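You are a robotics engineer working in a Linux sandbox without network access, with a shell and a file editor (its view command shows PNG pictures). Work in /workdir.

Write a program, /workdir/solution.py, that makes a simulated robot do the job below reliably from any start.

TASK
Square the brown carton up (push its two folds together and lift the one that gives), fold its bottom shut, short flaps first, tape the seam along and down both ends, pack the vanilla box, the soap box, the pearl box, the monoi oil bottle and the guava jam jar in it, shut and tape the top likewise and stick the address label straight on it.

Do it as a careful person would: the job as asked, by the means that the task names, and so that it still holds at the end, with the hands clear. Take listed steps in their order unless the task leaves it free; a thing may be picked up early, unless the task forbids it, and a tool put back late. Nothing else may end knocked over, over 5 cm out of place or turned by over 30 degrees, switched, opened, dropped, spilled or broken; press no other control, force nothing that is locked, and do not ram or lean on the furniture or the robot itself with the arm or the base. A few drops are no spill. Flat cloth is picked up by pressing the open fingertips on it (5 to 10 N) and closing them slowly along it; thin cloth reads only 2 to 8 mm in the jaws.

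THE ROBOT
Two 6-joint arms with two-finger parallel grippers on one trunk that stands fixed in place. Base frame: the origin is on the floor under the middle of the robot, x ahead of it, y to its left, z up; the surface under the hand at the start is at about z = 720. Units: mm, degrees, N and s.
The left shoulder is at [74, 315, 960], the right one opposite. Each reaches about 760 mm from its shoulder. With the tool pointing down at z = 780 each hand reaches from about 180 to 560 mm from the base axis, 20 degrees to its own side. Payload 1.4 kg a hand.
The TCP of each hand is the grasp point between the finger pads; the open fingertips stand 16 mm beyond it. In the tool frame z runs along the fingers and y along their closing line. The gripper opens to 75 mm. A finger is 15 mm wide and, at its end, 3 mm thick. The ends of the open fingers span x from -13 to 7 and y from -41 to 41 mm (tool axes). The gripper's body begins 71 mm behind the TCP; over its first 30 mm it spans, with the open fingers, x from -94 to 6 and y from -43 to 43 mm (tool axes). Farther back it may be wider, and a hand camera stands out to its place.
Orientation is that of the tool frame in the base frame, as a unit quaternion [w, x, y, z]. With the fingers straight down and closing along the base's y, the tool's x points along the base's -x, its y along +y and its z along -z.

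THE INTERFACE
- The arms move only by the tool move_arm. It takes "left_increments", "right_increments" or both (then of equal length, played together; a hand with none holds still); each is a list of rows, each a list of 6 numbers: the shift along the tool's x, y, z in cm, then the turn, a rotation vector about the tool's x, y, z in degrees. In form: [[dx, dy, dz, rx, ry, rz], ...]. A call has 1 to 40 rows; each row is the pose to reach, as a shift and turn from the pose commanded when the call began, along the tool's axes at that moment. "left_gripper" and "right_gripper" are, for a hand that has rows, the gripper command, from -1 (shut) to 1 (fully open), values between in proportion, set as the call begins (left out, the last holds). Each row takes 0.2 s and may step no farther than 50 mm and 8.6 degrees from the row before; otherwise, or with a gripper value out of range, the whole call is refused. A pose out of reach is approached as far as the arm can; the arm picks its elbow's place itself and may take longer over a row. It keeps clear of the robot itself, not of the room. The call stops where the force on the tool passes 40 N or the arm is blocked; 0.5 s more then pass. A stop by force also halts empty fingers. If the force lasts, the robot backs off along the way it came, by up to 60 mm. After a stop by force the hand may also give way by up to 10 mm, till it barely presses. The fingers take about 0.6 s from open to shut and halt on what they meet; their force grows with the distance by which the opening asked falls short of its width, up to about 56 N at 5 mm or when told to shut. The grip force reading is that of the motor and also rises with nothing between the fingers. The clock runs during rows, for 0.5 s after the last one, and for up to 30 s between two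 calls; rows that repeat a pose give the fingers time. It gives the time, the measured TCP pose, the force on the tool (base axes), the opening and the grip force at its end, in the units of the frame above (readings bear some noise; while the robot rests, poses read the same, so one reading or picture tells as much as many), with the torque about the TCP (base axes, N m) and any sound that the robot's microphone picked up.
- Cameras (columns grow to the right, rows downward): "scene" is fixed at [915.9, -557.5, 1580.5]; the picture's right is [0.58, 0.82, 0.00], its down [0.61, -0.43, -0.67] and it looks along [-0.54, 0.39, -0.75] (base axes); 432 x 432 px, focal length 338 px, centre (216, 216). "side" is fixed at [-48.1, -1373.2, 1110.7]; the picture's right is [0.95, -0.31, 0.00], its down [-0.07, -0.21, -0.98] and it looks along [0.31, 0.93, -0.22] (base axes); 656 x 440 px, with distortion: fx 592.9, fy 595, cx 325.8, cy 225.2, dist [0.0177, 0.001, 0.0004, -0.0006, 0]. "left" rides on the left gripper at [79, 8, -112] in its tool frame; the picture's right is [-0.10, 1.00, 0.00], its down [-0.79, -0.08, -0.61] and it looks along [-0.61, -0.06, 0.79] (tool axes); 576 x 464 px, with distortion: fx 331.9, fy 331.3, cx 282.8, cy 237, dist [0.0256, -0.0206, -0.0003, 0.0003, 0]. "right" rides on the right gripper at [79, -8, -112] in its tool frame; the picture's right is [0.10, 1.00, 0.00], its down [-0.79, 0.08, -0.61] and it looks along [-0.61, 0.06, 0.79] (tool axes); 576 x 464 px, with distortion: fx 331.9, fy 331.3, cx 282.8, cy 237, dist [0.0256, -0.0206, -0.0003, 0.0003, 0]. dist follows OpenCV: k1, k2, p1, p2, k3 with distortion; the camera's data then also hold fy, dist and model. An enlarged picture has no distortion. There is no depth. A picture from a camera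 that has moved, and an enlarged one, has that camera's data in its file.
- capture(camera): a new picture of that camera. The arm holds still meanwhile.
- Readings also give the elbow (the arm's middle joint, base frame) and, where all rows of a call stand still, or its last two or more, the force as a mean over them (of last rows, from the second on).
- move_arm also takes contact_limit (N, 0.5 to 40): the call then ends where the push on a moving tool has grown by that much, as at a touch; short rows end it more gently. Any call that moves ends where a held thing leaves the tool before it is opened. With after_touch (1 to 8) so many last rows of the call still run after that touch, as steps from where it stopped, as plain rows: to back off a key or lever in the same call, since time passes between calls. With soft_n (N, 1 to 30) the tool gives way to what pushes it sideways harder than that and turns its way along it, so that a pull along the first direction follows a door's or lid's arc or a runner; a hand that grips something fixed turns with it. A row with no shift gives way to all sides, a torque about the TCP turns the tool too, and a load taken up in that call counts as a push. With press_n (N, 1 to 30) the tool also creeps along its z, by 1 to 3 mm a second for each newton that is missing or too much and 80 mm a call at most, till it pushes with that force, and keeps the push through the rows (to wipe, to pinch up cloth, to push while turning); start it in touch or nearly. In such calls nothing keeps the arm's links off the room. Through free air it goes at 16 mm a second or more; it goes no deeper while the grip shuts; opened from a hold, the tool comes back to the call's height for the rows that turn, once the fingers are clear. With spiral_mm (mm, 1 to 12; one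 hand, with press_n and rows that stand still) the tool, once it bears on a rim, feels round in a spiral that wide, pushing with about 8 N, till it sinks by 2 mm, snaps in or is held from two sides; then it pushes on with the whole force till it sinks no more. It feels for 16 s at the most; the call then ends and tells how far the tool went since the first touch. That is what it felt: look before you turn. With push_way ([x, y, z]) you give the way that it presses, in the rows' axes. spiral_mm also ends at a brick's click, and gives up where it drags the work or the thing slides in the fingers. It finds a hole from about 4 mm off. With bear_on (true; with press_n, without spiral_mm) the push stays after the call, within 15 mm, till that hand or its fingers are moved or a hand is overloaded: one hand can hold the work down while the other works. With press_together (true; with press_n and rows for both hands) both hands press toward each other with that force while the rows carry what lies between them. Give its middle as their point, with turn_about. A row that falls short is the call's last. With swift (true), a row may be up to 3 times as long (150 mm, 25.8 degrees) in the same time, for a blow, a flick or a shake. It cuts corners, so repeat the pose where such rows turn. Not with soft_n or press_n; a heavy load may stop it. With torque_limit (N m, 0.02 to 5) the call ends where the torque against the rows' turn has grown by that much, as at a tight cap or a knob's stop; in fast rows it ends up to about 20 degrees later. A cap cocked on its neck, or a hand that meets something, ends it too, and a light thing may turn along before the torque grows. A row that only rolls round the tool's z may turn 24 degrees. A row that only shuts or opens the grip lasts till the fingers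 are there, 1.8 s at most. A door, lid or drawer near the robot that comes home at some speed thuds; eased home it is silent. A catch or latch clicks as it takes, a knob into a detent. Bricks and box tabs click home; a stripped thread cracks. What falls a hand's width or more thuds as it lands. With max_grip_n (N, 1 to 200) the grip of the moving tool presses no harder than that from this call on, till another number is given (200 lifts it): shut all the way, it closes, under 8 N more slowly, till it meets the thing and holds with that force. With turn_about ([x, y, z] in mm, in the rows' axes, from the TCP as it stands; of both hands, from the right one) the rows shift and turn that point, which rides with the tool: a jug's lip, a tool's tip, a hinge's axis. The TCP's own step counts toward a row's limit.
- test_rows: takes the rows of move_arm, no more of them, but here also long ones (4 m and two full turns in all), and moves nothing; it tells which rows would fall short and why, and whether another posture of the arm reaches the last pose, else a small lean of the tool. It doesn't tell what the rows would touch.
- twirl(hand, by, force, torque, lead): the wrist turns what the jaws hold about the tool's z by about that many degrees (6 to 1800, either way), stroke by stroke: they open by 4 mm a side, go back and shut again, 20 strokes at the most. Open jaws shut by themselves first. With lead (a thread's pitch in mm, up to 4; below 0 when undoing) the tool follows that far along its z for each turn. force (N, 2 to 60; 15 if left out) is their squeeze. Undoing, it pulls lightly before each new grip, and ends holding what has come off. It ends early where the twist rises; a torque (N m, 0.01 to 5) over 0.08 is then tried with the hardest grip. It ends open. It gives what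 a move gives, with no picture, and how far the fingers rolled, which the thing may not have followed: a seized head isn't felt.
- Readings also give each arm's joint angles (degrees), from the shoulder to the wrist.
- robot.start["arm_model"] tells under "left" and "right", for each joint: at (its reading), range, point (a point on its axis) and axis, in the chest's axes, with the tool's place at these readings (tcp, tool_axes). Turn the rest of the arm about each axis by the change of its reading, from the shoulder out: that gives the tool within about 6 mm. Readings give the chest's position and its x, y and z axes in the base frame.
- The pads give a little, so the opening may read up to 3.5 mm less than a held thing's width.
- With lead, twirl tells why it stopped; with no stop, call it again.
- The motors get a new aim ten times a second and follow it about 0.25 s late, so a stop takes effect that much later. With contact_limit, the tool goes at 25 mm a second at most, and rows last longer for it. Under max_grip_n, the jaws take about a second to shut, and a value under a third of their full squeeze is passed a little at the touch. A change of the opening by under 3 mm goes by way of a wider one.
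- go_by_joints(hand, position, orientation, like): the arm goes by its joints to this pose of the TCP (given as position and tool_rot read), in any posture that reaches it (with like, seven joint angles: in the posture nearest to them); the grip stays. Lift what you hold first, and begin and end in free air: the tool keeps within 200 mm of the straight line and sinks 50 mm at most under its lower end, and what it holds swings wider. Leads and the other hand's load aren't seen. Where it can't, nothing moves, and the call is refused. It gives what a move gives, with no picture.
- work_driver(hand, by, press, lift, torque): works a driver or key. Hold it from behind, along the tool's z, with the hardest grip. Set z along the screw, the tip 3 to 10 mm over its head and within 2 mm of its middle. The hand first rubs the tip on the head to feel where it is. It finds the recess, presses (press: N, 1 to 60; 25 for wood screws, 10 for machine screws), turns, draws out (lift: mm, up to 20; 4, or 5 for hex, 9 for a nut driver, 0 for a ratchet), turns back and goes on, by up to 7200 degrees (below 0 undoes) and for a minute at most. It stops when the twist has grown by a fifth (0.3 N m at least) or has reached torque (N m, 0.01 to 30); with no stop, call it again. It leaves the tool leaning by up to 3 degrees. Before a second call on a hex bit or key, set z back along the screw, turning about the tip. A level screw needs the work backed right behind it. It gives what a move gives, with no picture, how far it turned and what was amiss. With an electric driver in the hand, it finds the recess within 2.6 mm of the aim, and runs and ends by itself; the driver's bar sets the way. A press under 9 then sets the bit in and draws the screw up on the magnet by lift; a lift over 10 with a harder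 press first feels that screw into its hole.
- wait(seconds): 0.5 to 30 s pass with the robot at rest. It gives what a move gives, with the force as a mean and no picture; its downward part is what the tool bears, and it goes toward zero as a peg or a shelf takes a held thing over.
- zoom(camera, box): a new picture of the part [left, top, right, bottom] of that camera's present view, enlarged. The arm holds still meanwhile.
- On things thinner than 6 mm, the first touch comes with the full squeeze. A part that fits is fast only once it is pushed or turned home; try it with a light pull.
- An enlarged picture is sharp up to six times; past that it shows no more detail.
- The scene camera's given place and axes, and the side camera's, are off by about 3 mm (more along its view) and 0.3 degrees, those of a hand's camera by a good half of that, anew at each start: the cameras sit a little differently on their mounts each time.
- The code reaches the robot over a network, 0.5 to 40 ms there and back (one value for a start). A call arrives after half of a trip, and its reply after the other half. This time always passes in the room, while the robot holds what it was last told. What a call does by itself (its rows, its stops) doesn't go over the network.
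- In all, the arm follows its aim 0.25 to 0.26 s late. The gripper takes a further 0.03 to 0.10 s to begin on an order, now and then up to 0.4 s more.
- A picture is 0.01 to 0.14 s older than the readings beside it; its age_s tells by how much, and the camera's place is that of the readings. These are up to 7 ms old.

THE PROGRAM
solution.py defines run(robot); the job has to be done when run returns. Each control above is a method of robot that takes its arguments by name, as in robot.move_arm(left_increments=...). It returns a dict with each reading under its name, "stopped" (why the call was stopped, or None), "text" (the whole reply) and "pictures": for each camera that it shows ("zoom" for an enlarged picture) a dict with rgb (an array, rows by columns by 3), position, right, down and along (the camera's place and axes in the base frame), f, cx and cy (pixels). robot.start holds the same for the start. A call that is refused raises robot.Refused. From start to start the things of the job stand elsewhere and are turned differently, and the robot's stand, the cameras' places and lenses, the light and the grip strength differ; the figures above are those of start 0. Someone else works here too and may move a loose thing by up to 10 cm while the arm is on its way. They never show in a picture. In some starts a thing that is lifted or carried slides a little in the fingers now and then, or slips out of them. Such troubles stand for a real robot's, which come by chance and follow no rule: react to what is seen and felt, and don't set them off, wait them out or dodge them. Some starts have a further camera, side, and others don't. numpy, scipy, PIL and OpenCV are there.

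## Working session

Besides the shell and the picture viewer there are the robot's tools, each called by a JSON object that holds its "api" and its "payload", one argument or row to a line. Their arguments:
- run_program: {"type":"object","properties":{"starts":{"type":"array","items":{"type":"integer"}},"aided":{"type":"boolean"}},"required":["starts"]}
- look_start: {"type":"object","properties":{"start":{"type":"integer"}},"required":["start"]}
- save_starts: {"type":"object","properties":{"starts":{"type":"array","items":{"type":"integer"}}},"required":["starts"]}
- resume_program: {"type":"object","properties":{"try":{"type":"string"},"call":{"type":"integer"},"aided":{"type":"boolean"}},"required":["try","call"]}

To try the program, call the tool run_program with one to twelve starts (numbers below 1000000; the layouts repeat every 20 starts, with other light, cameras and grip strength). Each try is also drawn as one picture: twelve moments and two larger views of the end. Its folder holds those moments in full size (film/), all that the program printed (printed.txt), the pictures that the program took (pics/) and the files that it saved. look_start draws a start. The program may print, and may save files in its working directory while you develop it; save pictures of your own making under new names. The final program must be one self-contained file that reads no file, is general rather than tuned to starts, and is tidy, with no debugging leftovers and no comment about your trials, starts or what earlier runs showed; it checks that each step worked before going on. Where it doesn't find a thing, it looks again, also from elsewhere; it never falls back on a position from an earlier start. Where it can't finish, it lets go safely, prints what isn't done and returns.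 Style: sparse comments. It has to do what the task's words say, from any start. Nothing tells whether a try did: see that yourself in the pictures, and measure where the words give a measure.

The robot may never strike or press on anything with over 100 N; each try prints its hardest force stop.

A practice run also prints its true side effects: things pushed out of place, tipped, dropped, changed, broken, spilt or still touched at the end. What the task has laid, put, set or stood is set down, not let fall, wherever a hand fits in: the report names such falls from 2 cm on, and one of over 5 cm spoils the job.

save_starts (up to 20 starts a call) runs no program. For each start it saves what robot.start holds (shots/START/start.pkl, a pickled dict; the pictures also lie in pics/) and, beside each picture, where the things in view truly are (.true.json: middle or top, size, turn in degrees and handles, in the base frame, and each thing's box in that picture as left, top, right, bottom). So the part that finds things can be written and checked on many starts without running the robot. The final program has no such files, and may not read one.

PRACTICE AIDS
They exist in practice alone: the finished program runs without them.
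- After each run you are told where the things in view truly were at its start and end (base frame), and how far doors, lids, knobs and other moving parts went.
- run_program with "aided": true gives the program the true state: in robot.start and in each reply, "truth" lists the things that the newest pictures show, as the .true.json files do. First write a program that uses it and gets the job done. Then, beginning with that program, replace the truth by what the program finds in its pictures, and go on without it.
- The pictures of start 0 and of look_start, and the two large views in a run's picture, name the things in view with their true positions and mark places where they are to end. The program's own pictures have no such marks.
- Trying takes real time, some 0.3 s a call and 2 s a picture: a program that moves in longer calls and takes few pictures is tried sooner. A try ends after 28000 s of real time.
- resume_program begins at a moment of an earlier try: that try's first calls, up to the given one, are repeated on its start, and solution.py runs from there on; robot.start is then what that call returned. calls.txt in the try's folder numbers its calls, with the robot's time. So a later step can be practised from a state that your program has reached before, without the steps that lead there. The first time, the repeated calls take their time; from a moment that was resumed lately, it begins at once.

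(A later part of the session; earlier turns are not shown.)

```bash
cd /workdir; cat tools/s.sh; tools/s.sh 082 2>&1 | cut -c1-220; echo; sed -n '/== 6 pack_all/,$p' runs/082_start121/log.txt | grep -v "travel\|settle" | cut -c1-170 | tail -120
```

```text
#!/bin/bash
# s.sh RUN: one line per start with the checkpoint times, stops and odd sightings
cd /workdir; for d in runs/$1*; do echo "${d#runs/}: $(grep '== ck' $d/log.txt | awk '{printf "%s:%s/%s ",substr($2,3),$4,substr($5,2)}') $(tail -2 $d/log.txt | grep -i 'error\|trouble' | cut -c1-90)"; grep -n '  ! ' $d/log.txt | grep -v "heard: *\(rip\|snap\)" | cut -c1-${2:-170} | head -${3:-4}; grep -n 'SAW.*off \(inf\|[0-9][0-9][0-9]\|[1-9][0-9]\)\b' $d/log.txt | cut -c1-130 | head -${3:-4}; done
082_start120: 01:48/70 02:79/142 03:107/180 04:131/231 05:230/402 06:255/449 07:399/635 08:413/650 09:438/701 10:555/894 11:555/894 12:605/973  
580:  ! 903.5 ['stopped in row 2 (left hand): the force on the tool passed its limit at 40 N (the readings are from after the stop); the commanded pose is now the measure
92:  SAW v35 83/89 legs [395.5   2.5 100.5] w90 1,1,1,-2 3,-1,0,0 off 100 
469:  SAW v101 90 upright [422.1 -57.6  13.9] w89 -3,82,2,92 90,90,90,90 off 11 
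082_start121: 01:48/72 02:88/154 03:117/194 04:142/247 05:239/414 06:264/463  
377:  ! 614.2 ["left hand out of reach, approached as far as the arm can: row 2 (row 2: the arm would meet the robot's body; short by 13.0 mm and 0.0 degrees)"]
378:  ! 614.2 ["left hand would fall short: row 1, 2 (row 1: the arm would meet the robot's body; short by 32.0 mm and 0.0 degrees; another posture of the arm reaches the
380:  ! 615.8 ["left hand out of reach, approached as far as the arm can: row 1 (row 1: the arm would meet the robot's body; short by 11.0 mm and 0.0 degrees)"]
381:  ! 615.8 ["left hand would fall short: row 1, 2, 3, 4, 5, 6, 7 (row 1: the arm would meet the robot's body; short by 20.0 mm and 0.0 degrees; another posture of the 
73:  SAW v32 96/94 lying [ 354.  -158.6    0.9] w93 -4,0,-1,0 -1,0,0,-1 off 15 
100:  SAW v39 90/75 legs [388.2   3.5 101.3] w93 3,1,2,-2 3,0,2,-1 off 100 
294:  SAW v71 85 upright [ 400.   -28.7 -106.1] w88 -1,-3,0,2 90,90,90,90 off 10 
082_start122: 01:48/71 02:79/144 03:101/174 04:127/234 05:226/410 06:251/459 07:390/660 08:404/675 09:429/726 10:591/1002 11:613/1026 12:665/1113  
409:  SAW v84 82 upright [408.2   6.3 -87.5] w88 -1,-4,0,1 90,90,90,90 off 10 
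082_start123: 01:48/62 02:79/135 03:108/173 04:135/228 05:253/421 06:278/469 07:467/717 08:481/732 09:506/783 10:622/974 11:622/974 12:676/1059  
93:  SAW v35 76/92 legs [472.2   2.7 101.2] w91 2,-2,0,3 3,-1,0,0 off 100 
242:  SAW v57 92 legs [ 470.5 -147.1    2. ] w92 90,90,90,90 0,2,-1,0 off 11 
529:  SAW v104 89 upright [ 477.3 -122.9   -3.4] w89 0,80,0,90 90,90,90,90 off 13 
082_start124: 01:47/66 02:78/142 03:100/171 04:125/219 05:304/485 06:329/528 07:489/753 08:513/786 09:537/837 10:651/1029 11:651/1029 12:705/1117  
348:  ! 555.3 ["right hand out of reach, approached as far as the arm can: row 6 (row 6: the arm would meet the robot's body; short by 19.0 mm and 0.0 degrees)"]
158:  SAW v52 54/92/92 legs [ 456.  -150.    -1.6] w91 -2,96,8,84 3,2,1,-2 off 37 
191:  SAW v62 84/93 legs [ 426.5 -127.3   -2. ] w92 8,90,7,89 0,0,1,-2 off 23 
236:  SAW v70 91/92/95/95 legs [ 425.4 -124.6   -1.2] w92 54,90,54,89 -1,1,1,0 off 100 
296:  SAW v74 91 legs [ 413.5 -113.8    4.7] w92 90,90,90,90 -1,-1,0,0 off 17 
082_start125: 01:48/66 02:79/138 03:99/165 04:123/221 05:222/389 06:247/437 07:409/657 08:423/672 09:448/723 10:564/913 11:564/913 12:617/997  
082_start126: 01:48/68 02:89/154 03:110/181 04:135/230 05:236/406 06:261/455 07:399/638 08:413/653 09:438/704  
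506:  ! 808.2 ['heard: thud', 'stopped in row 11 (right hand): the held thing left the tool; the commanded pose is now the measured one']
230:  SAW v54 97 legs [ 424.4 -136.1    2.9] w92 90,90,90,90 0,2,3,0 off 10 
452:  SAW v100 46/46/53/64/64/63 upright [409.3   2.9 -87.8] w88 -1,87,1,91 90,90,90,90 off 100 
082_start127: 01:48/69 02:89/155 03:117/196 04:142/248 05:242/421 06:265/462 07:429/691 08:441/704 09:466/756 10:580/941 11:580/941 12:634/1032  
100:  SAW v39 95/96 legs [405.8  -0.8  91.2] w92 3,3,1,-1 4,2,0,0 off 100 
489:  SAW v104 90 upright [ 427.1 -118.6    2.2] w88 0,84,-1,89 90,90,90,90 off 15 
082_start128: 01:48/71 02:79/147 03:101/174 04:127/231 05:261/443 06:286/490 07:441/699 08:455/714 09:479/765 10:590/955 11:590/955 12:645/1043  
205:  ! 366.0 ['left hand out of reach, approached as far as the arm can: row 1 (row 1: the arm would meet the other arm; short by 4.0 mm and 0.0 degrees)']
207:  ! 366.7 ['left hand out of reach, approached as far as the arm can: row 1 (row 1: the arm would meet the other arm; short by 7.0 mm and 1.0 degrees)']
209:  ! 367.5 ['left hand out of reach, approached as far as the arm can: row 1 (row 1: the arm would meet the other arm; short by 11.0 mm and 0.0 degrees)']
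210:  ! 367.5 ['every row is in reach']
160:  SAW v52 79/79 legs [ 465.8 -128.1   -1.9] w90 -5,90,14,122 0,1,-1,-3 off 22 
256:  SAW v60 93 legs [ 474.4 -134.7    2.6] w91 90,90,90,90 5,1,0,-4 off 14 
082_start129: 01:48/68 02:79/144 03:108/184 04:133/237 05:234/406 06:259/455 07:392/642 08:406/657 09:431/708 10:530/876 11:530/876 12:583/966  
93:  SAW v35 88/90 legs [395.1  -1.1  93.1] w94 -2,-1,0,1 4,-1,2,2 off 100 
228:  SAW v53 94 legs [415.5 -80.8   9.1] w92 90,90,90,90 0,2,0,0 off 11 
410:  SAW v87 82 upright [408.5   8.2 -87.4] w88 0,0,5,-3 90,90,90,90 off 18 
082_start131: 01:48/73 02:79/147 03:101/175 04:126/224 05:238/410 06:263/454 07:406/649 08:420/664 09:445/717 10:559/908 11:559/908 12:609/1003  
535:  ! 838.4 ["left hand out of reach, approached as far as the arm can: row 2 (row 2: the arm would meet the robot's body; short by 4.0 mm and 0.0 degrees)"]
536:  ! 838.4 ['every row is in reach']
082_start135: 01:48/68 02:85/150 03:107/179 04:133/239 05:232/414 06:257/462 07:387/642 08:399/656 09:422/707 10:534/891 11:555/912 12:606/996  
69:  SAW v31 93/93/93/93 lying [364.6   1.4   8.6] w94 1,-1,1,-1 -1,1,0,0 off 100 

  ! 697.9 ["left hand out of reach, approached as far as the arm can: row 1 (row 1: the arm would meet the robot's body; short by 25.0 mm and 1.0 degrees)"]
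  ! 697.9 ['every row is in reach']
m451 t699 take_good/pick l e1,1,1 F2,1,-1  
  choose pack/plan_pack ['34', '-6'] 5
  choose take_good/plan_pick ['15'] 7
  find pearl box [333.1 299.5  15.7] 0.62 v[94]
  ! 701.8 ["left hand out of reach, approached as far as the arm can: row 2 (row 2: the arm would meet the robot's body; short by 13.0 mm and 0.0 degrees)"]
  ! 701.8 ["left hand would fall short: row 1, 2 (row 1: the arm would meet the robot's body; short by 32.0 mm and 0.0 degrees; another posture of the arm reaches the las
m457 t702 take_good/pick l e0,0,0 F0,0,1  
  ! 703.5 ["left hand out of reach, approached as far as the arm can: row 1 (row 1: the arm would meet the robot's body; short by 11.0 mm and 0.0 degrees)"]
  ! 703.5 ["left hand would fall short: row 1, 2, 3, 4, 5, 6, 7 (row 1: the arm would meet the robot's body; short by 20.0 mm and 0.0 degrees; another posture of the arm 
m460 t705 take_good/pick l e0,0,0 F0,0,1  
  grip left 0.0
  ! 712.8 ["left hand out of reach, approached as far as the arm can: row 1 (row 1: the arm would meet the robot's body; short by 25.0 mm and 1.0 degrees)"]
  ! 712.8 ['every row is in reach']
m465 t714 take_good/pick l e0,1,2 F3,2,-2  
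  choose pack/plan_pack ['34', '-6'] 5
  choose take_good/plan_pick ['16'] 8
  find pearl box [332.8 299.8  15.9] 0.61 v[95]
  ! 716.5 ["left hand out of reach, approached as far as the arm can: row 2 (row 2: the arm would meet the robot's body; short by 13.0 mm and 0.0 degrees)"]
  ! 716.5 ["left hand would fall short: row 1, 2 (row 1: the arm would meet the robot's body; short by 32.0 mm and 0.0 degrees; another posture of the arm reaches the las
m471 t717 take_good/pick l e0,0,0 F0,-1,1  
  ! 718.2 ["left hand out of reach, approached as far as the arm can: row 1 (row 1: the arm would meet the robot's body; short by 12.0 mm and 1.0 degrees)"]
  ! 718.2 ["left hand would fall short: row 1, 2, 3, 4, 5, 6, 7 (row 1: the arm would meet the robot's body; short by 20.0 mm and 0.0 degrees; another posture of the arm 
m474 t720 take_good/pick l e0,0,0 F0,-1,0  
  grip left 0.0
  ! 727.3 ["left hand out of reach, approached as far as the arm can: row 1 (row 1: the arm would meet the robot's body; short by 26.0 mm and 1.0 degrees)"]
  ! 727.3 ['every row is in reach']
m479 t728 take_good/pick l e0,1,1 F0,0,-1  
  choose pack/plan_pack ['34', '-6'] 5
  choose take_good/plan_pick ['16'] 8
  find pearl box [332.7 300.7  15.6] 0.61 v[96]
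  ! 731.0 ["left hand out of reach, approached as far as the arm can: row 2 (row 2: the arm would meet the robot's body; short by 13.0 mm and 0.0 degrees)"]
  ! 731.0 ["left hand would fall short: row 1, 2 (row 1: the arm would meet the robot's body; short by 32.0 mm and 0.0 degrees; another posture of the arm reaches the las
m485 t731 take_good/pick l e0,0,0 F0,0,2  
  ! 732.7 ["left hand out of reach, approached as far as the arm can: row 1 (row 1: the arm would meet the robot's body; short by 10.0 mm and 0.0 degrees)"]
  ! 732.7 ["left hand would fall short: row 1, 2, 3, 4, 5, 6, 7 (row 1: the arm would meet the robot's body; short by 19.0 mm and 0.0 degrees; another posture of the arm 
m488 t734 take_good/pick l e0,0,0 F0,0,2  
  grip left 0.0
  ! 742.0 ["left hand out of reach, approached as far as the arm can: row 1 (row 1: the arm would meet the robot's body; short by 25.0 mm and 1.0 degrees)"]
  ! 742.0 ['every row is in reach']
m493 t743 take_good/pick l e1,1,2 F1,1,-1  
  choose pack/plan_pack ['34', '-6'] 5
  choose take_good/plan_pick ['16'] 8
  find pearl box [332.9 299.3  15.6] 0.62 v[97]
  ! 745.7 ["left hand out of reach, approached as far as the arm can: row 2 (row 2: the arm would meet the robot's body; short by 13.0 mm and 0.0 degrees)"]
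  ! 745.7 ["left hand would fall short: row 1, 2 (row 1: the arm would meet the robot's body; short by 32.0 mm and 0.0 degrees; another posture of the arm reaches the las
m499 t746 take_good/pick l e0,0,0 F-1,-1,2  
  ! 747.4 ["left hand out of reach, approached as far as the arm can: row 1 (row 1: the arm would meet the robot's body; short by 10.0 mm and 0.0 degrees)"]
  ! 747.4 ["left hand would fall short: row 1, 2, 3, 4, 5, 6, 7 (row 1: the arm would meet the robot's body; short by 19.0 mm and 0.0 degrees; another posture of the arm 
m502 t749 take_good/pick l e0,0,0 F0,0,2  
  grip left 0.0
  ! 756.6 ["left hand out of reach, approached as far as the arm can: row 1 (row 1: the arm would meet the robot's body; short by 26.0 mm and 1.0 degrees)"]
  ! 756.6 ['every row is in reach']
m507 t757 take_good/pick l e0,1,2 F0,0,-2  
  choose pack/plan_pack ['34', '-6'] 5
  choose take_good/plan_pick ['16'] 7
  find pearl box [332.8 299.9  15.7] 0.61 v[98]
  ! 760.2 ["left hand out of reach, approached as far as the arm can: row 2 (row 2: the arm would meet the robot's body; short by 13.0 mm and 0.0 degrees)"]
  ! 760.2 ["left hand would fall short: row 1, 2 (row 1: the arm would meet the robot's body; short by 32.0 mm and 0.0 degrees; another posture of the arm reaches the las
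m513 t761 take_good/pick l e0,0,0 F0,-1,2  
  ! 761.9 ["left hand out of reach, approached as far as the arm can: row 1 (row 1: the arm would meet the robot's body; short by 10.0 mm and 0.0 degrees)"]
  ! 761.9 ["left hand would fall short: row 1, 2, 3, 4, 5, 6, 7 (row 1: the arm would meet the robot's body; short by 19.0 mm and 0.0 degrees; another posture of the arm 
m516 t763 take_good/pick l e0,0,0 F-1,-1,1  
  grip left 0.0
  ! 771.3 ["left hand out of reach, approached as far as the arm can: row 1 (row 1: the arm would meet the robot's body; short by 24.0 mm and 1.0 degrees)"]
  ! 771.3 ['every row is in reach']
m521 t772 take_good/pick l e1,1,2 F2,0,0  
  choose pack/plan_pack ['34', '-6'] 5
  choose take_good/plan_pick ['16'] 8
  find pearl box [333.2 299.5  15.3] 0.61 v[99]
  ! 775.0 ["left hand out of reach, approached as far as the arm can: row 2 (row 2: the arm would meet the robot's body; short by 13.0 mm and 0.0 degrees)"]
  ! 775.0 ["left hand would fall short: row 1, 2 (row 1: the arm would meet the robot's body; short by 32.0 mm and 0.0 degrees; another posture of the arm reaches the las
m527 t775 take_good/pick l e0,0,0 F0,-1,1  
  ! 776.7 ["left hand out of reach, approached as far as the arm can: row 1 (row 1: the arm would meet the robot's body; short by 10.0 mm and 0.0 degrees)"]
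  ! 776.7 ["left hand would fall short: row 1, 2, 3, 4, 5, 6, 7 (row 1: the arm would meet the robot's body; short by 19.0 mm and 0.0 degrees; another posture of the arm 
m530 t778 take_good/pick l e0,0,0 F-1,-1,2  
  grip left 0.0
  ! 785.9 ["left hand out of reach, approached as far as the arm can: row 1 (row 1: the arm would meet the robot's body; short by 26.0 mm and 1.0 degrees)"]
  ! 785.9 ['every row is in reach']
m535 t787 take_good/pick l e-1,0,0 F0,1,-2  
  choose pack/plan_pack ['34', '-6'] 5
  choose take_good/plan_pick ['15'] 7
  find pearl box [332.3 299.5  15.4] 0.60 v[100]
  ! 789.5 ["left hand out of reach, approached as far as the arm can: row 2 (row 2: the arm would meet the robot's body; short by 13.0 mm and 0.0 degrees)"]
  ! 789.5 ["left hand would fall short: row 1, 2 (row 1: the arm would meet the robot's body; short by 32.0 mm and 0.0 degrees; another posture of the arm reaches the las
m541 t790 take_good/pick l e0,0,0 F0,-2,1  
  ! 791.2 ["left hand out of reach, approached as far as the arm can: row 1 (row 1: the arm would meet the robot's body; short by 10.0 mm and 0.0 degrees)"]
  ! 791.2 ["left hand would fall short: row 1, 2, 3, 4, 5, 6, 7 (row 1: the arm would meet the robot's body; short by 19.0 mm and 0.0 degrees; another posture of the arm 
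m544 t793 take_good/pick l e0,0,0 F1,-1,1  
  grip left 0.0
  ! 800.6 ["left hand out of reach, approached as far as the arm can: row 1 (row 1: the arm would meet the robot's body; short by 24.0 mm and 1.0 degrees)"]
  ! 800.6 ['every row is in reach']
m549 t801 take_good/pick l e0,0,1 F2,0,-1  
  choose pack/plan_pack ['34', '-6'] 5
  choose take_good/plan_pick ['15'] 7
  find pearl box [333.  299.8  15.4] 0.61 v[101]
  ! 804.4 ["left hand out of reach, approached as far as the arm can: row 2 (row 2: the arm would meet the robot's body; short by 14.0 mm and 0.0 degrees)"]
  ! 804.4 ["left hand would fall short: row 1, 2 (row 1: the arm would meet the robot's body; short by 33.0 mm and 0.0 degrees; another posture of the arm reaches the las
m555 t805 take_good/pick l e0,0,0 F-1,-1,1  
  ! 806.0 ["left hand out of reach, approached as far as the arm can: row 1 (row 1: the arm would meet the robot's body; short by 11.0 mm and 0.0 degrees)"]
  ! 806.0 ["left hand would fall short: row 1, 2, 3, 4, 5, 6, 7 (row 1: the arm would meet the robot's body; short by 19.0 mm and 0.0 degrees; another posture of the arm 
m558 t808 take_good/pick l e0,0,0 F-1,-1,2  
  grip left 0.0
  ! 815.2 ["left hand out of reach, approached as far as the arm can: row 1 (row 1: the arm would meet the robot's body; short by 25.0 mm and 1.0 degrees)"]
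  ! 815.2 ['every row is in reach']
m563 t816 take_good/pick l e0,0,1 F0,0,-2  
Traceback (most recent call last):
  File "solution.py", line 2661, in play
    name(g) if callable(name) else getattr(g, name)(*args)
                                   ~~~~~~~~~~~~~~~~^^^^^^^
  File "solution.py", line 2440, in pack_all
    self.pack(side, name)
    ~~~~~~~~~^^^^^^^^^^^^
  File "solution.py", line 2416, in pack
    raise Trouble("the %s is not packed" % name)
sol.Trouble: the pearl box is not packed

m564 t817 give_up l e-1,0,1 F0,0,-1  
m565 t819 give_up r e21,-20,1 F-1,1,-2  
```

```bash
cd /workdir && sed -n '/== 9 seal/,$p' runs/082_start126/log.txt | grep -v "fold_long\|settle" | cut -c1-190 | tail -70; grep -n "blue=\|find tape" runs/082_start126/log.txt | sed 's/\(m[0-9]* t[0-9]* [a-z_/]*\).*\(blue=.*\)/\1 \2/' | cut -c1-120 | head -40
```

```text
m453 t731 bring/drag l e-2,0,-11 F6,-4,1  
m456 t733 bring/drag l e-7,4,-7 F4,-2,1  
  grip left 2.8
m458 t741 bring/drag l e-9,3,-6 F0,0,0  brow=459,-194,778,-177,90 guav=464,-109,757,-81,0 mono=450,-148,763,12,0 pear=532,-130,745,-177,0 soap=525,-62,741,1,0 vani=398,-62,740,-179,0
m459 t742 bring/drag l e-15,4,-5 F-4,3,-1  
m461 t745 bring/drag l e-5,3,0 F-4,4,-2  
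  SAW v104 92 upright [ 454.  -108.     2.8] w89 0,86,1,91 90,90,90,90 off 7 
  choose plan/plan_flaps ['0', '0', '0'] 139
  choose plan/plan_flaps ['0', '0', '0'] 59
m464 t747 arrive/travel l e-3,3,-1 F-1,1,1  
m465 t749 arrive/travel r e1,3,1 F-1,0,1  
  SAW v107 89 upright [ 454.2 -107.7    2. ] w87 1,85,0,89 90,90,90,90 off 2 
m469 t751 crease_long/come_to_flaps l e1,3,2 F-1,1,0 r e0,2,0 F2,-1,2  
m472 t753 crease_long/come_to_flaps l e-1,-1,0 F-1,2,-1 r e1,-3,-1 F2,-1,0  
m480 t762 seal/crease_long l e-5,-6,-9 F1,-2,11 L92 r e1,0,0 F1,0,0  btf=90
m489 t792 seal/crease_long l e0,-3,-4 F4,-2,0 r e0,-1,2 F0,0,0  btf=53 ftf=51
  choose to_taping/plan_slant ['22'] 4
  choose plan_pin/plan_beside ['-90', '46'] 10
  choose take_gun/plan_slant ['22'] 4
m490 t794 arrive/travel r e0,2,2 F0,0,1  
  find tape gun [ 501.4 -305.5    6.6] 0.49 v[108]
m492 t795 take_gun/pick r e-1,1,2 F-1,-1,1  
m495 t798 take_gun/pick r e-4,-2,-1 F0,0,2  
  grip right 21.9
m499 t802 take_gun/pick r e-1,-1,-5 F1,0,-5 w21  blue=507,-304,788,6,0
m500 t803 take_gun/pick r e0,-1,-5 F-1,0,-5 w21  blue=507,-304,848,6,0
  choose approach/plan [(-15, 15)] 36
m501 t805 arrive/travel l e-3,2,2 F-2,2,-1  
  ! 808.2 ['heard: thud', 'stopped in row 11 (right hand): the held thing left the tool; the commanded pose is now the measured one']
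m503 t812 home/travel l e4,-1,1 F2,2,2  
m505 t814 find_fallen_gun/find_dropped r e0,-2,1 F-2,1,-3  
m506 t816 arrive/travel r e-3,2,2 F1,0,1  
  find tape gun [ 503.5 -466.7  104.8] 0.07 v[109, 110]
m509 t818 arrive/travel r e-4,0,1 F2,0,2  
  find tape gun [ 485.3 -467.7  125.1] 0.08 v[110, 111]
m511 t820 arrive/travel r e-2,-4,4 F-5,0,-2  
  find tape gun [ 754.2 -304.9  181.4] 0.10 v[111, 112]
m513 t824 arrive/travel r e0,2,-1 F2,-1,2  blue=555,-551,747,-48,176
  find tape gun [ 764.  -298.8  178.9] 0.07 v[112, 113]
m515 t826 arrive/travel r e-2,0,2 F-1,1,0  
  find tape gun [ 492.4 -484.5  132.8] 0.12 v[113, 114]
m517 t830 arrive/travel r e-2,1,1 F3,0,0  
  find tape gun [ 771.8 -307.3 -178.9] 0.07 v[114, 115]
m519 t833 arrive/travel r e-3,4,2 F-4,-1,-1  
  find tape gun [ 771.1 -294.7  171.8] 0.10 v[115, 116]
    name(g) if callable(name) else getattr(g, name)(*args)
                                   ~~~~~~~~~~~~~~~~^^^^^^^
  File "solution.py", line 2226, in seal
    strips += self.tape()
              ~~~~~~~~~^^
  File "solution.py", line 2141, in tape
    gun, twists, rise = self.right, self.fetch_gun(), 0
                                    ~~~~~~~~~~~~~~^^
  File "solution.py", line 2108, in fetch_gun
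    self.find_fallen_gun()
    ~~~~~~~~~~~~~~~~~~~~^^
  File "solution.py", line 2076, in find_fallen_gun
    self.find_dropped("right", "tape gun")
    ~~~~~~~~~~~~~~~~~^^^^^^^^^^^^^^^^^^^^^
  File "solution.py", line 1418, in find_dropped
    self.search(side, [name], under, (250, 250), views)
    ~~~~~~~~~~~^^^^^^^^^^^^^^^^^^^^^^^^^^^^^^^^^^^^^^^^
  File "solution.py", line 1363, in search
    raise Trouble("not to be found: " + ", ".join(names))
sol.Trouble: not to be found: tape gun

m521 t835 give_up l e6,5,0 F-2,-2,-3  
m522 t837 give_up r e-2,0,2 F-3,0,-2  
m523 t838 home/travel l e0,0,-1 F2,2,1  
m524 t841 home/travel r e-4,1,0 F1,-1,0  
4:m2 t4 home/travel blue=509,-301,749,6,0
34:  find tape gun [ 508.5 -302.7    7.3] 0.53 v[24, 22, 23]
166:  find tape gun [ 503.7 -303.7    7.2] 0.46 v[50]
173:m185 t312 take_gun/pick blue=507,-300,786,6,1
174:m186 t313 take_gun/pick blue=506,-300,844,6,1
222:m224 t390 arrive/travel blue=500,-301,852,6,2
223:m225 t392 return_gun/put blue=502,-301,771,6,2
224:m226 t392 lower/settle blue=511,-300,776,7,1
225:m227 t393 lower/settle blue=501,-302,769,6,2
226:m228 t395 put/lower blue=503,-303,750,6,1
494:  find tape gun [ 501.4 -305.5    6.6] 0.49 v[108]
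502:m499 t802 take_gun/pick blue=507,-304,788,6,0
503:m500 t803 take_gun/pick blue=507,-304,848,6,0
510:  find tape gun [ 503.5 -466.7  104.8] 0.07 v[109, 110]
512:  find tape gun [ 485.3 -467.7  125.1] 0.08 v[110, 111]
514:  find tape gun [ 754.2 -304.9  181.4] 0.10 v[111, 112]
515:m513 t824 arrive/travel blue=555,-551,747,-48,176
516:  find tape gun [ 764.  -298.8  178.9] 0.07 v[112, 113]
518:  find tape gun [ 492.4 -484.5  132.8] 0.12 v[113, 114]
520:  find tape gun [ 771.8 -307.3 -178.9] 0.07 v[114, 115]
522:  find tape gun [ 771.1 -294.7  171.8] 0.10 v[115, 116]
```

```bash
cd /workdir && cat src/work.py | sed -n 60,223p; sed -n 1,175p src/pack.py
```

```text
        """Finds the carton anew, if need be from elsewhere; tells how far it was from where it was thought to be."""
        guess = self.carton
        middle = guess.bulk()[0]
        views = [self.zoom(middle, 290)] + [self.shoot(side) for side in hands if not self.arm[side].laden]
        carton, went = self.match_carton(views, [guess, *others], loose), 0
        if carton is None and just_seen and support(views, guess, within=5) >= 0:
            return 0
        for turn in (0, 35, -35):
            if carton is None:
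                views = [self.look(side, middle, 430, turn, 10) for side, arm in self.arm.items() if not len(arm.held)]
                self.home()
                carton, went = self.match_carton([self.zoom(middle, 350)] + views, [guess, *others], loose), 100
        if carton is None:
            raise Trouble("the carton is not to be found")
        self.note_carton(carton)
        return max(offset(carton.place, guess.place), went)

    def approach(self, plan, width=0, **options):
        """Takes the hands to the poses that the plan gives first, till the carton is still where the plan had it."""
        for attempt in range(5):
            goals, choice = plan()
            self.arrive(goals, width)
            if self.see_carton(*goals, just_seen=attempt > 0, **options) < 18:
                return choice
        raise Trouble("the carton does not stay in its place")

    def search(self, side, names, around, span, views):
        """Notes where these things are, and looks from elsewhere for those that the views don't show."""
        stations = [(dx, turn) for turn in (0, 40, -40) for dx in (-0.45, 0.45)]
        names = list(names)
        while True:
            for name in list(names):
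                finds = {form: find(views, form, around, (*span, 180)) for form in (forms(name) if name in self.places else [name])}
                form = max(finds, key=lambda form: finds[form][1])
                place, quality = finds[form]
                twins = [n for n in self.places if n != name and n in self.blocks and offset(self.places[n], place, 0) < 28]
                if quality > FOUND and not twins:
                    self.note(form, place)
                    names.remove(name)
            if not names:
                return
            if not stations:
                raise Trouble("not to be found: " + ", ".join(names))
            dx, turn = stations.pop(0)
            views = views[-1:] + [self.look(side, vec(around[0] + dx * span[0], around[1], TABLE + 30), 380, turn, 0)]

    def see_thing(self, side, name):
        """Looks for a thing from where the hand is, then from elsewhere; True if it was about where it was thought to be."""
        arm, guess, period = self.arm[side], self.places[name], KINDS[name].period
        aim, width, view = arm.aim, arm.width, self.shoot(side)
        place, quality = find([view], name, guess, (21, 21, 16))
        if quality < FOUND + 0.1:
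            self.search(side, [name], guess, (150, 150), [view, self.zoom(vec(*guess[:2], TABLE + 30), 220)])
            if name not in self.places or offset(self.places[name], guess, period) > 20:
                return False
            if offset(self.places[name], place, period) > 10:
                place = self.places[name]
            self.arrive({side: aim}, width)
        self.note(name, vec(*place[:2], guess[2] + (period and wrap(place[2] - guess[2], period))))
        return offset(place, guess, period) < 30

    def pick(self, side, name, grasp, opening, width, force):
        """Tries to take hold of a thing, by the grasp for its place, and to lift it a little."""
        arm, kind = self.arm[side], KINDS[name]
        self.arrive({side: hover(grasp(self.places[name]))}, opening)
        if not self.see_thing(side, name):
            return False
        place = self.places[name]
        pose = grasp(place)
        self.go(side, [shifted(backed(pose, 15), 35 * Z), shifted(pose, 25 * Z)], speed=100)
        self.settle(side)
        self.go(side, pose, speed=50)
        if np.linalg.norm(arm.miss) < 16:
            self.settle(side)
        arm.hold = relative(arm.pose, standing(place + wrap(heading(arm.pose[1][:, 1]) - place[2], 90) * Z))
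        if abs(self.grip(side, 0, force) - width + 1.5) > 5:
            self.grip(side, opening)
            self.go(side, [shifted(pose, 45 * Z), hover(pose)])
            return False
        arm.thing, arm.load, arm.held = name, (kind.weight * Z, arm.hold[0] + arm.hold[1] @ kind.middle), kind.balls(arm.hold)
        del self.blocks[name]
        self.go(side, shifted(pose, 40 * Z), speed=60)
        self.go(side, shifted(pose, 100 * Z), speed=100)
        twisted = arm.width > arm.gripped + 3
        if twisted:
            self.put(side, name, place, opening)
        return not twisted

    def find_dropped(self, side, name):
        arm = self.arm[side]
        p, R = arm.pose
        under = (p + R @ arm.hold[0]) * [1, 1, 0]
        self.relax(side)
        self.let_go(side, 60)
        self.go(side, shifted(arm.aim, 50 * Z))
        self.blocks[name] = [(under + TABLE * Z, np.eye(3), vec(1, 1, 0) * KINDS[name].size[0] / 2 + 70 * Z)]
        views = [self.look(side, under + (TABLE + 30) * Z, 380), self.zoom(under + (TABLE + 30) * Z, 320)]
        self.search(side, [name], under, (250, 250), views)

    def let_go(self, side, opening):
        self.grip(side, opening)
        self.arm[side].load, self.arm[side].held = None, NOTHING

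    def lower(self, side, pose):
        """Sets down what the hand holds, from just above this pose; False if it is held up on the way."""
        arm = self.arm[side]
        self.settle(side)
        load, arm.load = arm.load, None
        self.go(side, shifted(pose, -1.5 * Z), speed=35, hold=1)
        arm.load = load
        return arm.pose[0][2] < pose[0][2] + 10

    def put(self, side, name, place, opening):
        pose = carrying(self.arm[side].hold, *standing(place))
        self.arrive({side: shifted(pose, 100 * Z)})
        self.go(side, shifted(pose, 20 * Z), speed=100)
        self.lower(side, pose)
        self.let_go(side, opening)
        self.note(name, place)
        self.go(side, [shifted(pose, 45 * Z), hover(pose)], speed=100)

    def calibrate_arms(self):
        """Looks at the flat carton from several sides with each hand, which shows how far the readings are off."""
        for _ in range(3):
            middle = self.carton.floor(0, -85, 10)
            self.scene_error = np.zeros(6)
            views = [self.zoom(middle, 290)]
            for side, s in SIGN.items():
                views += [self.look(side, middle + 70 * s * Y * (turn < 0), far, s * turn, pitch) for far, turn, pitch in STATIONS]
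                self.home(side)
            moved = self.see_carton()
            sightings = [(view, (view.p, view.R), locate_camera(view, self.carton)) for view in views]
            sightings = [sighting for sighting in sightings if sighting[2] is not None]
            if moved < 18 and all(sum(view.name == side for view, _, _ in sightings) >= 4 for side in SIGN):
                cal, self.scene_error, carton = calibrate(sightings, self.carton)
                self.note_carton(carton)
                for side, arm in self.arm.items():
                    q = arm.motor(*arm.aim)
                    arm.cal = cal[side]
                    arm.aim = true_pose(side, q, 0, arm.cal)
                return [view for view, _, _ in sightings]
        raise Trouble("the hands' cameras do not show the carton clearly")

    def survey(self):
        self.blocks["unknown"] = [(vec(500, 0, TABLE + 40), np.eye(3), vec(400, 700, 42))]
        wholes = [self.masked(self.scene)]
        self.home()
        wholes.insert(0, self.zoom(vec(450, 0, TABLE), 3000))
        self.edge = table_edge(wholes)
        self.note_carton(rough_carton(wholes, Carton((self.edge + 170, 70, 0)), (110, 220, 36)))
        foot = vec(self.edge + 390, self.carton.floor(0, -60, 0)[1], 0)
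        self.blocks["poster"] = poster_blocks(foot - 25 * X)
        self.see_carton()
        views = self.calibrate_arms()
        self.edge = table_edge(wholes + views, self.carton.bulk())
        self.blocks["poster"] = poster_blocks(poster_foot(views, foot))
        for side, names, across in (("left", ["label", "guava jam jar", "monoi oil bottle", "soap box", "pearl box"], 370),
                                    ("right", ["tape gun", "vanilla box"], -400)):
            around = vec(self.edge + 210, foot[1] + across, 0)
            views = [self.look(side, around + vec(dx, 0, TABLE + 30), 400, 0, -5) for dx in (-100, 70)]
            self.home(side)
            self.search(side, names, around, (220, 260), [self.zoom(around + (TABLE + 30) * Z, 300)] + views)
        del self.blocks["unknown"]
        self.gun_rest = self.places["tape gun"]


# Packing and labelling

FLOOR = TABLE + 6
# For each thing: its place in the carton and how far it leans as it goes in, then the height, width and force of the grip
SLOTS = {
    "vanilla box": ((48, -45, -11), 21, 36, 20),
    "soap box": ((78, 40, 12), 21, 46, 20),
    "pearl box": ((78, -30, -9), 23, 52, 20),
    "monoi oil bottle": ((-2, -45, -8), 60, 36, 30),
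    "guava jam jar": ((15, -2, 0), 57, 38, 30),
    "toppled monoi oil bottle": ((6, -45, -11), 20, 36, 30),
    "toppled guava jam jar": ((22, -3, -10), 24, 46, 30),
}
# The pitches, and the shifts along the thing, with which it may be gripped
GRIPS = {
    "vanilla box": ((30, 38, 46), (0, 12)),
    "soap box": ((40, 34, 46), (-6, -14)),
    "pearl box": ((40, 34, 46), (-6, -14)),
    "monoi oil bottle": ((4, 9, 0), (0,)),
    "guava jam jar": ((7, 11, 4), (0,)),
    "toppled monoi oil bottle": ((10, 8), (0,)),
    "toppled guava jam jar": ((15, 13, 18), (0,)),
}


def good_grasp(name, place, pitch, along, skew=0):
    return vec(*place[:2], TABLE + SLOTS[name][1]) + along * rz(place[2]) @ X, down(place[2] + skew, pitch)


def opening(name, skew=0):
    return 75 if skew else min(SLOTS[name][2] + 24, 75)


def slot_path(carton, name, pitch, along, turn, tilt):
    """From above the flaps down to the thing's place; it enters near the middle and tilted, for the sake of reach."""
    (a, b, lean), height, width, _ = SLOTS[name]
    a, b = a + along, b - height * np.sin(np.radians(lean))
    height += FLOOR - TABLE + width / 2 * np.sin(np.radians(abs(lean)))

    def pose(a, b, up, tilt):
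        return carton.floor(a, b, height + up), rz(carton.yaw) @ rx(lean * (up < 100)) @ down(turn, pitch + tilt)

    return [pose(a + 1.2 * tilt, 0, 215, tilt), pose(a + tilt, 0.2 * b, 145, 0.7 * tilt), pose(a + 0.5 * tilt, 0.8 * b, 78, 0.3 * tilt),
            pose(a, b, 20, 0), pose(a, b, 0, 0)]


def gapes(view, carton):
    """Whether the carton is open at the top, where a shut one is evenly bright; None if that is hidden."""
    points = np.array([carton.floor(a, b, HEIGHT + FLAP) for a in range(-105, 106, 15) for b in (-70, -55, -40, 40, 55, 70)])
    light = view.at(cv2.GaussianBlur(np.float32(view.rgb), (0, 0), 2), points).sum(1)[view.at(view.clear, points) > 0]
    return np.percentile(light, 10) < 0.7 * np.percentile(light, 90) if len(light) > 45 else None


def label_grasp(place, turn, roll, inward=12, up=1.0):
    return tip(vec(*place[:2], TABLE + 75 + up) + rz(place[2]) @ X * (inward - 57), down(place[2] + turn, 60) @ rz(roll))


# The label hangs from the fingers: its far end touches first, then it is bowed down. Along, height and pitch.
LAYING = ((-25, 110, 62), (-25, 80, 62), (-25, 66, 62), (-32, 55, 62), (-42, 42, 62), (-50, 26, 60), (-54, 16, 56))
LEAVING = ((-62, 15, 56), (-70, 16, 56), (-80, 18, 56), (-105, 22, 56))
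LABEL_B = 37


def label_pose(carton, turn, roll, a, height, pitch):
    return tip(carton.top(a, LABEL_B, height), down(carton.yaw + turn, pitch) @ rz(roll), TIP * X)


def dab_pose(carton, way, lean, turn, height, a=28, b=LABEL_B):
    return touching(carton.top(a, b, height), leaning(carton.yaw + way, lean) @ down(carton.yaw + turn), Z)


class Packer(Taper):
    def plan_pick(self, side, name, *grip):
        """The heading from which the thing is best gripped so, and the room that leaves."""
        def score(yaw):
            pose = good_grasp(name, vec(*place[:2], yaw), *grip)
            return self.room({side: [pose, hover(pose), shifted(pose, 70 * Z)]}, opening(name, *grip[2:]), ("table", name), True)

        place, period = self.places[name], KINDS[name].period
        return self.choose(score, place[2] + np.arange(0, 360, period) if period else heading(place - base(side)) + vec(0, 25, -25, 50, -50, 75, -75))

    def plan_slot(self, carton, side, name, pitch, along):
        panels = carton.blocks()[:8]

        def score(turn, tilt):
            return self.room({side: slot_path(carton, name, pitch, along, turn, tilt)}, SLOTS[name][2] + 8, alone=True, also=panels) + 8

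        return self.choose(score, (0,), (0, 12, 24), cost=lambda turn, tilt: 0.1 * tilt)

    def slot_room(self, carton, side, *names):
        for name in names:
            yield self.choose(lambda *grip: self.plan_slot(carton, side, name, *grip)[1], *GRIPS[name])[1]

    def plan_pack(self, side, name):
        def score(*grip):
            yield self.plan_pick(side, name, *grip)[1]
            yield self.plan_slot(self.carton, side, name, *grip)[1]

        return self.choose(score, *GRIPS[name])

    def take_good(self, side, name, grip):
        self.places[name][2] = self.plan_pick(side, name, *grip)[0][0]
        return self.pick(side, name, lambda place: good_grasp(name, place, *grip), opening(name, *grip[2:]), *SLOTS[name][2:])

    def restage(self, side, name):
        """Moves a thing to where it can be gripped as its place in the carton needs; closing jaws turn what lies askew."""
        def score(x, y, turn):
            self.places[name] = place = vec(x, y, heading(vec(x, y, 0) - base(side)) + turn)
            pose = good_grasp(name, place, *grip[:2])
            yield self.distance(placed(KINDS[name].filling, *standing(place)), (name,)) - 10
            yield self.room({side: [pose, shifted(pose, 100 * Z)]}, 70, ("table", name), True)
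            yield self.plan_pack(side, name)[1]

        start, (length, width, _) = self.places[name], KINDS[name].size
        alongs, skews = (length * vec(0, -0.2, 0.2, -0.33, -0.42), (0, -15, 15, -30, 30)) if length > 1.5 * width else ((0,), (0,))
        grip = self.choose(lambda *grip: self.plan_pick(side, name, *grip)[1], (10, 20, 30, 40, 47, 52), alongs, skews,
                           cost=lambda pitch, along, skew: 0.1 * (pitch + abs(along) + 2 * abs(skew)))[0]
        next(score(*self.choose(score, self.edge + vec(45, 80, 120, 160, 200, 250), SIGN[side] * vec(330, 280, 380, 430, 230, 480, 530, 180), (0, 30, -30))[0]))
        place, self.places[name] = self.places[name], start
        if self.take_good(side, name, grip):
            self.put(side, name, place, opening(name))
            return True

    def stow(self, side, name, grip):
        def plan():
            option = self.plan_slot(self.carton, side, name, *grip)[0]
            return {side: slot_path(self.carton, name, *grip, *option)[0]}, option

        option = self.approach(plan, None)
        planned = slot_path(self.carton, name, *grip, *option)
        self.go(side, planned[0])
        self.settle(side)
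        self.go(side, planned[1], speed=80)
        self.set_in(side, name, planned)

    def set_in(self, side, name, planned):
        for along in (0, -10, -19, -27):
            path = [shifted(pose, along * self.carton.outward(1)) for pose in planned]
            self.go(side, path[2:4], speed=80)
            if self.lower(side, path[4]):
                break
            self.arm[side].bias = np.zeros(6)
        self.leave(side, name, path)

    def leave(self, side, name, path):
        self.let_go(side, SLOTS[name][2] + 8)
        self.go(side, path[3::-1], speed=100)

    def reseat(self, side, name, grip):
        """A thing that has fallen into the carton is felt for at its place, taken up and set down."""
        arm, (_, _, width, force) = self.arm[side], SLOTS[name]
        path = slot_path(self.carton, name, *grip, *self.plan_slot(self.carton, side, name, *grip)[0])
        borne = arm.load, arm.held
        self.let_go(side, width + 16)
        self.go(side, [pose for pose in path[:4] if pose[0][2] < arm.pose[0][2]] + path[4:], speed=50)
        if abs(self.grip(side, 0, force) - width + 1.5) > 5:
            return self.leave(side, name, path)
        arm.load, arm.held = borne
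        self.go(side, path[3], speed=60)
        self.set_in(side, name, path)

    def pack(self, side, name):
        staged, inside, grip = 0, False, None
        for _ in range(14):
            try:
                if inside:
                    return self.reseat(side, name, grip)
                name = next(form for form in forms(name) if form in self.places)
                grip, room = self.plan_pack(side, name)
                if room < min(next(self.slot_room(self.carton, side, name)) - 2, 3) - 4 * staged:
                    staged += bool(self.restage(side, name))
                elif self.take_good(side, name, grip):
                    return self.stow(side, name, grip)
```

```bash
cd /workdir && sed -n 368,384p runs/082_start121/log.txt | cut -c1-250; grep -l "find_fallen_gun" runs/0[6-8]*/log.txt | while read f; do echo $f $(grep -A14 -m1 "find_fallen_gun" $f | grep -o "blue=[^ ]*" | head -1); done; grep -c "meet the robot's body" runs/07[5-9]*/log.txt runs/08*/log.txt | grep -v ":0"; cat src/body.py
```

```text
m363 t599 pack/stow l e1,0,5 F0,-1,1 w45  soap=434,-78,895,112,1
m364 t601 stow/set_in l e1,-1,4 F0,-1,0 w45  soap=462,-68,770,112,12
m365 t602 lower/settle l e1,0,0 F-1,0,0 w45  soap=462,-67,766,112,12
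m366 t603 set_in/lower l e1,1,2 F-2,1,2 w45  soap=462,-66,747,112,13
m368 t608 set_in/leave l e3,1,-3 F-1,1,-1  soap=462,-65,741,112,0
  choose pack/plan_pack ['34', '-6'] 5
  choose take_good/plan_pick ['16'] 7
m369 t613 arrive/travel l e0,-1,-1 F0,-1,2  
  find pearl box [334.  300.4  16.3] 0.62 v[88]
  ! 614.2 ["left hand out of reach, approached as far as the arm can: row 2 (row 2: the arm would meet the robot's body; short by 13.0 mm and 0.0 degrees)"]
  ! 614.2 ["left hand would fall short: row 1, 2 (row 1: the arm would meet the robot's body; short by 32.0 mm and 0.0 degrees; another posture of the arm reaches the last "]
m373 t615 take_good/pick l e0,0,0 F0,-1,2  
  ! 615.8 ["left hand out of reach, approached as far as the arm can: row 1 (row 1: the arm would meet the robot's body; short by 11.0 mm and 0.0 degrees)"]
  ! 615.8 ["left hand would fall short: row 1, 2, 3, 4, 5, 6, 7 (row 1: the arm would meet the robot's body; short by 20.0 mm and 0.0 degrees; another posture of the arm re"]
m376 t617 take_good/pick l e0,0,0 F0,-1,2  
  grip left 0.0
  ! 625.2 ["left hand out of reach, approached as far as the arm can: row 1 (row 1: the arm would meet the robot's body; short by 27.0 mm and 1.0 degrees)"]
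runs/077_start67/log.txt blue=555,-410,788,17,2
runs/077_start71/log.txt
runs/078_start80/log.txt blue=521,-515,749,-51,0
runs/078_start94/log.txt blue=525,-207,788,-26,0
runs/079_start110/log.txt blue=525,-367,749,0,0
runs/080_start117/log.txt blue=562,-310,785,-22,1
runs/082_start126/log.txt blue=555,-551,747,-48,176
runs/078_start83/log.txt:1
runs/078_start84/log.txt:1
runs/079_start104/log.txt:1
runs/079_start111/log.txt:10
runs/080_start104/log.txt:1
runs/082_start121/log.txt:71
runs/082_start124/log.txt:1
runs/082_start131/log.txt:1


# Shapes for keeping clear: balls (x, y, z, radius) for the robot, blocks (centre, axes, half size) for the rest

def beads(a, b, r, r2=None):
    r2 = r if r2 is None else r2
    n = int(np.linalg.norm(np.subtract(b, a)) / (0.55 * (r + r2))) + 2
    return np.linspace(np.r_[a, r], np.r_[b, r2], n)


PALM = np.vstack([beads((x, -29, -85), (x, 29, -85), 15) for x in (-80, -55, -30, -8)]
                 + [beads((-44, 0, -115), (-44, 0, -170), 31), beads((10, 0, -92), (70, 0, -115), 9), [[85, 0, -122, 21]]])
FINGER = np.vstack([beads((3, 2, 12), (-3, 14, -58), 4, 13), beads((-10, 2, 12), (-50, 8, -35), 4, 9),
                    beads((-50, 8, -35), (-85, 14, -58), 9, 13), beads((-15, 6, -15), (-40, 14, -58), 7, 13)])


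def hand_balls(width):
    finger = FINGER + [0, width / 2, 0, 0]
    return np.vstack([PALM, finger, finger * [1, -1, 1, 1]])


def placed(balls, p, R):
    centres = np.einsum("...ij,nj->...ni", R, balls[:, :3]) + p[..., None, :]
    return np.concatenate([centres, np.broadcast_to(balls[:, 3:], centres.shape[:-1] + (1,))], -1)


def link_balls(side, q):
    _, _, (shoulder, elbow, wrist, swivel) = forward(side, q)
    bend = rz(-SIGN[side] * q[..., 0]) @ Y
    knee = elbow + rz(-SIGN[side] * q[..., 0]) @ ry(q[..., 1] + q[..., 2] - 90) @ Z * 60
    motor = swivel + 62 * np.cross(unit(swivel - wrist), bend)
    rods = []
    for a, b, r, n in ((shoulder, elbow, 48, 6), (knee, wrist, 44, 7), (wrist, motor, 38, 4), (swivel, motor, 36, 2)):
        centres = a[..., None, :] + np.linspace(0, 1, n)[:, None] * (b - a)[..., None, :]
        rods.append(np.concatenate([centres, np.full(centres.shape[:-1] + (1,), r)], -1))
    return np.concatenate(rods, -2)


def gap(a, b):
    """The least gap between two sets of balls, for each pose of a stack."""
    p, q = a[..., :3], b[..., :3]
    square = (p * p).sum(-1)[..., :, None] + (q * q).sum(-1)[..., None, :] - 2 * p @ np.swapaxes(q, -1, -2)
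    return (np.sqrt(np.maximum(square, 0)) - a[..., :, None, 3] - b[..., None, :, 3]).min((-1, -2))


def block_gap(balls, blocks):
    """The least gap between balls and blocks, for each pose of a stack."""
    centre, R, half = (np.array(part) for part in zip(*blocks))
    points = balls[..., :3].reshape(-1, 3)
    x, y, z = (abs(points @ R[:, :, k].T - (centre * R[:, :, k]).sum(1)) - half[:, k] for k in range(3))
    d = np.sqrt(sum(np.maximum(v, 0) ** 2 for v in (x, y, z))) + np.minimum(np.maximum(np.maximum(x, y), z), 0)
    return (d.min(1).reshape(balls.shape[:-1]) - balls[..., 3]).min(-1)


CORNERS = np.array(list(itertools.product((-1, 1), repeat=3)), float)


def corners(block):
    centre, R, half = block
    return centre + (CORNERS * half) @ R.T


def block_balls(block, r):
    """Balls that fill a block."""
    centre, R, half = block
    r = min(r, half.min())
    grid = np.array(list(itertools.product(*(np.linspace(r - h, h - r, int(1.4 * (h - r) / r + 1.9)) for h in half))))
    return np.column_stack([centre + grid @ R.T, np.full(len(grid), r * 1.15)])
```

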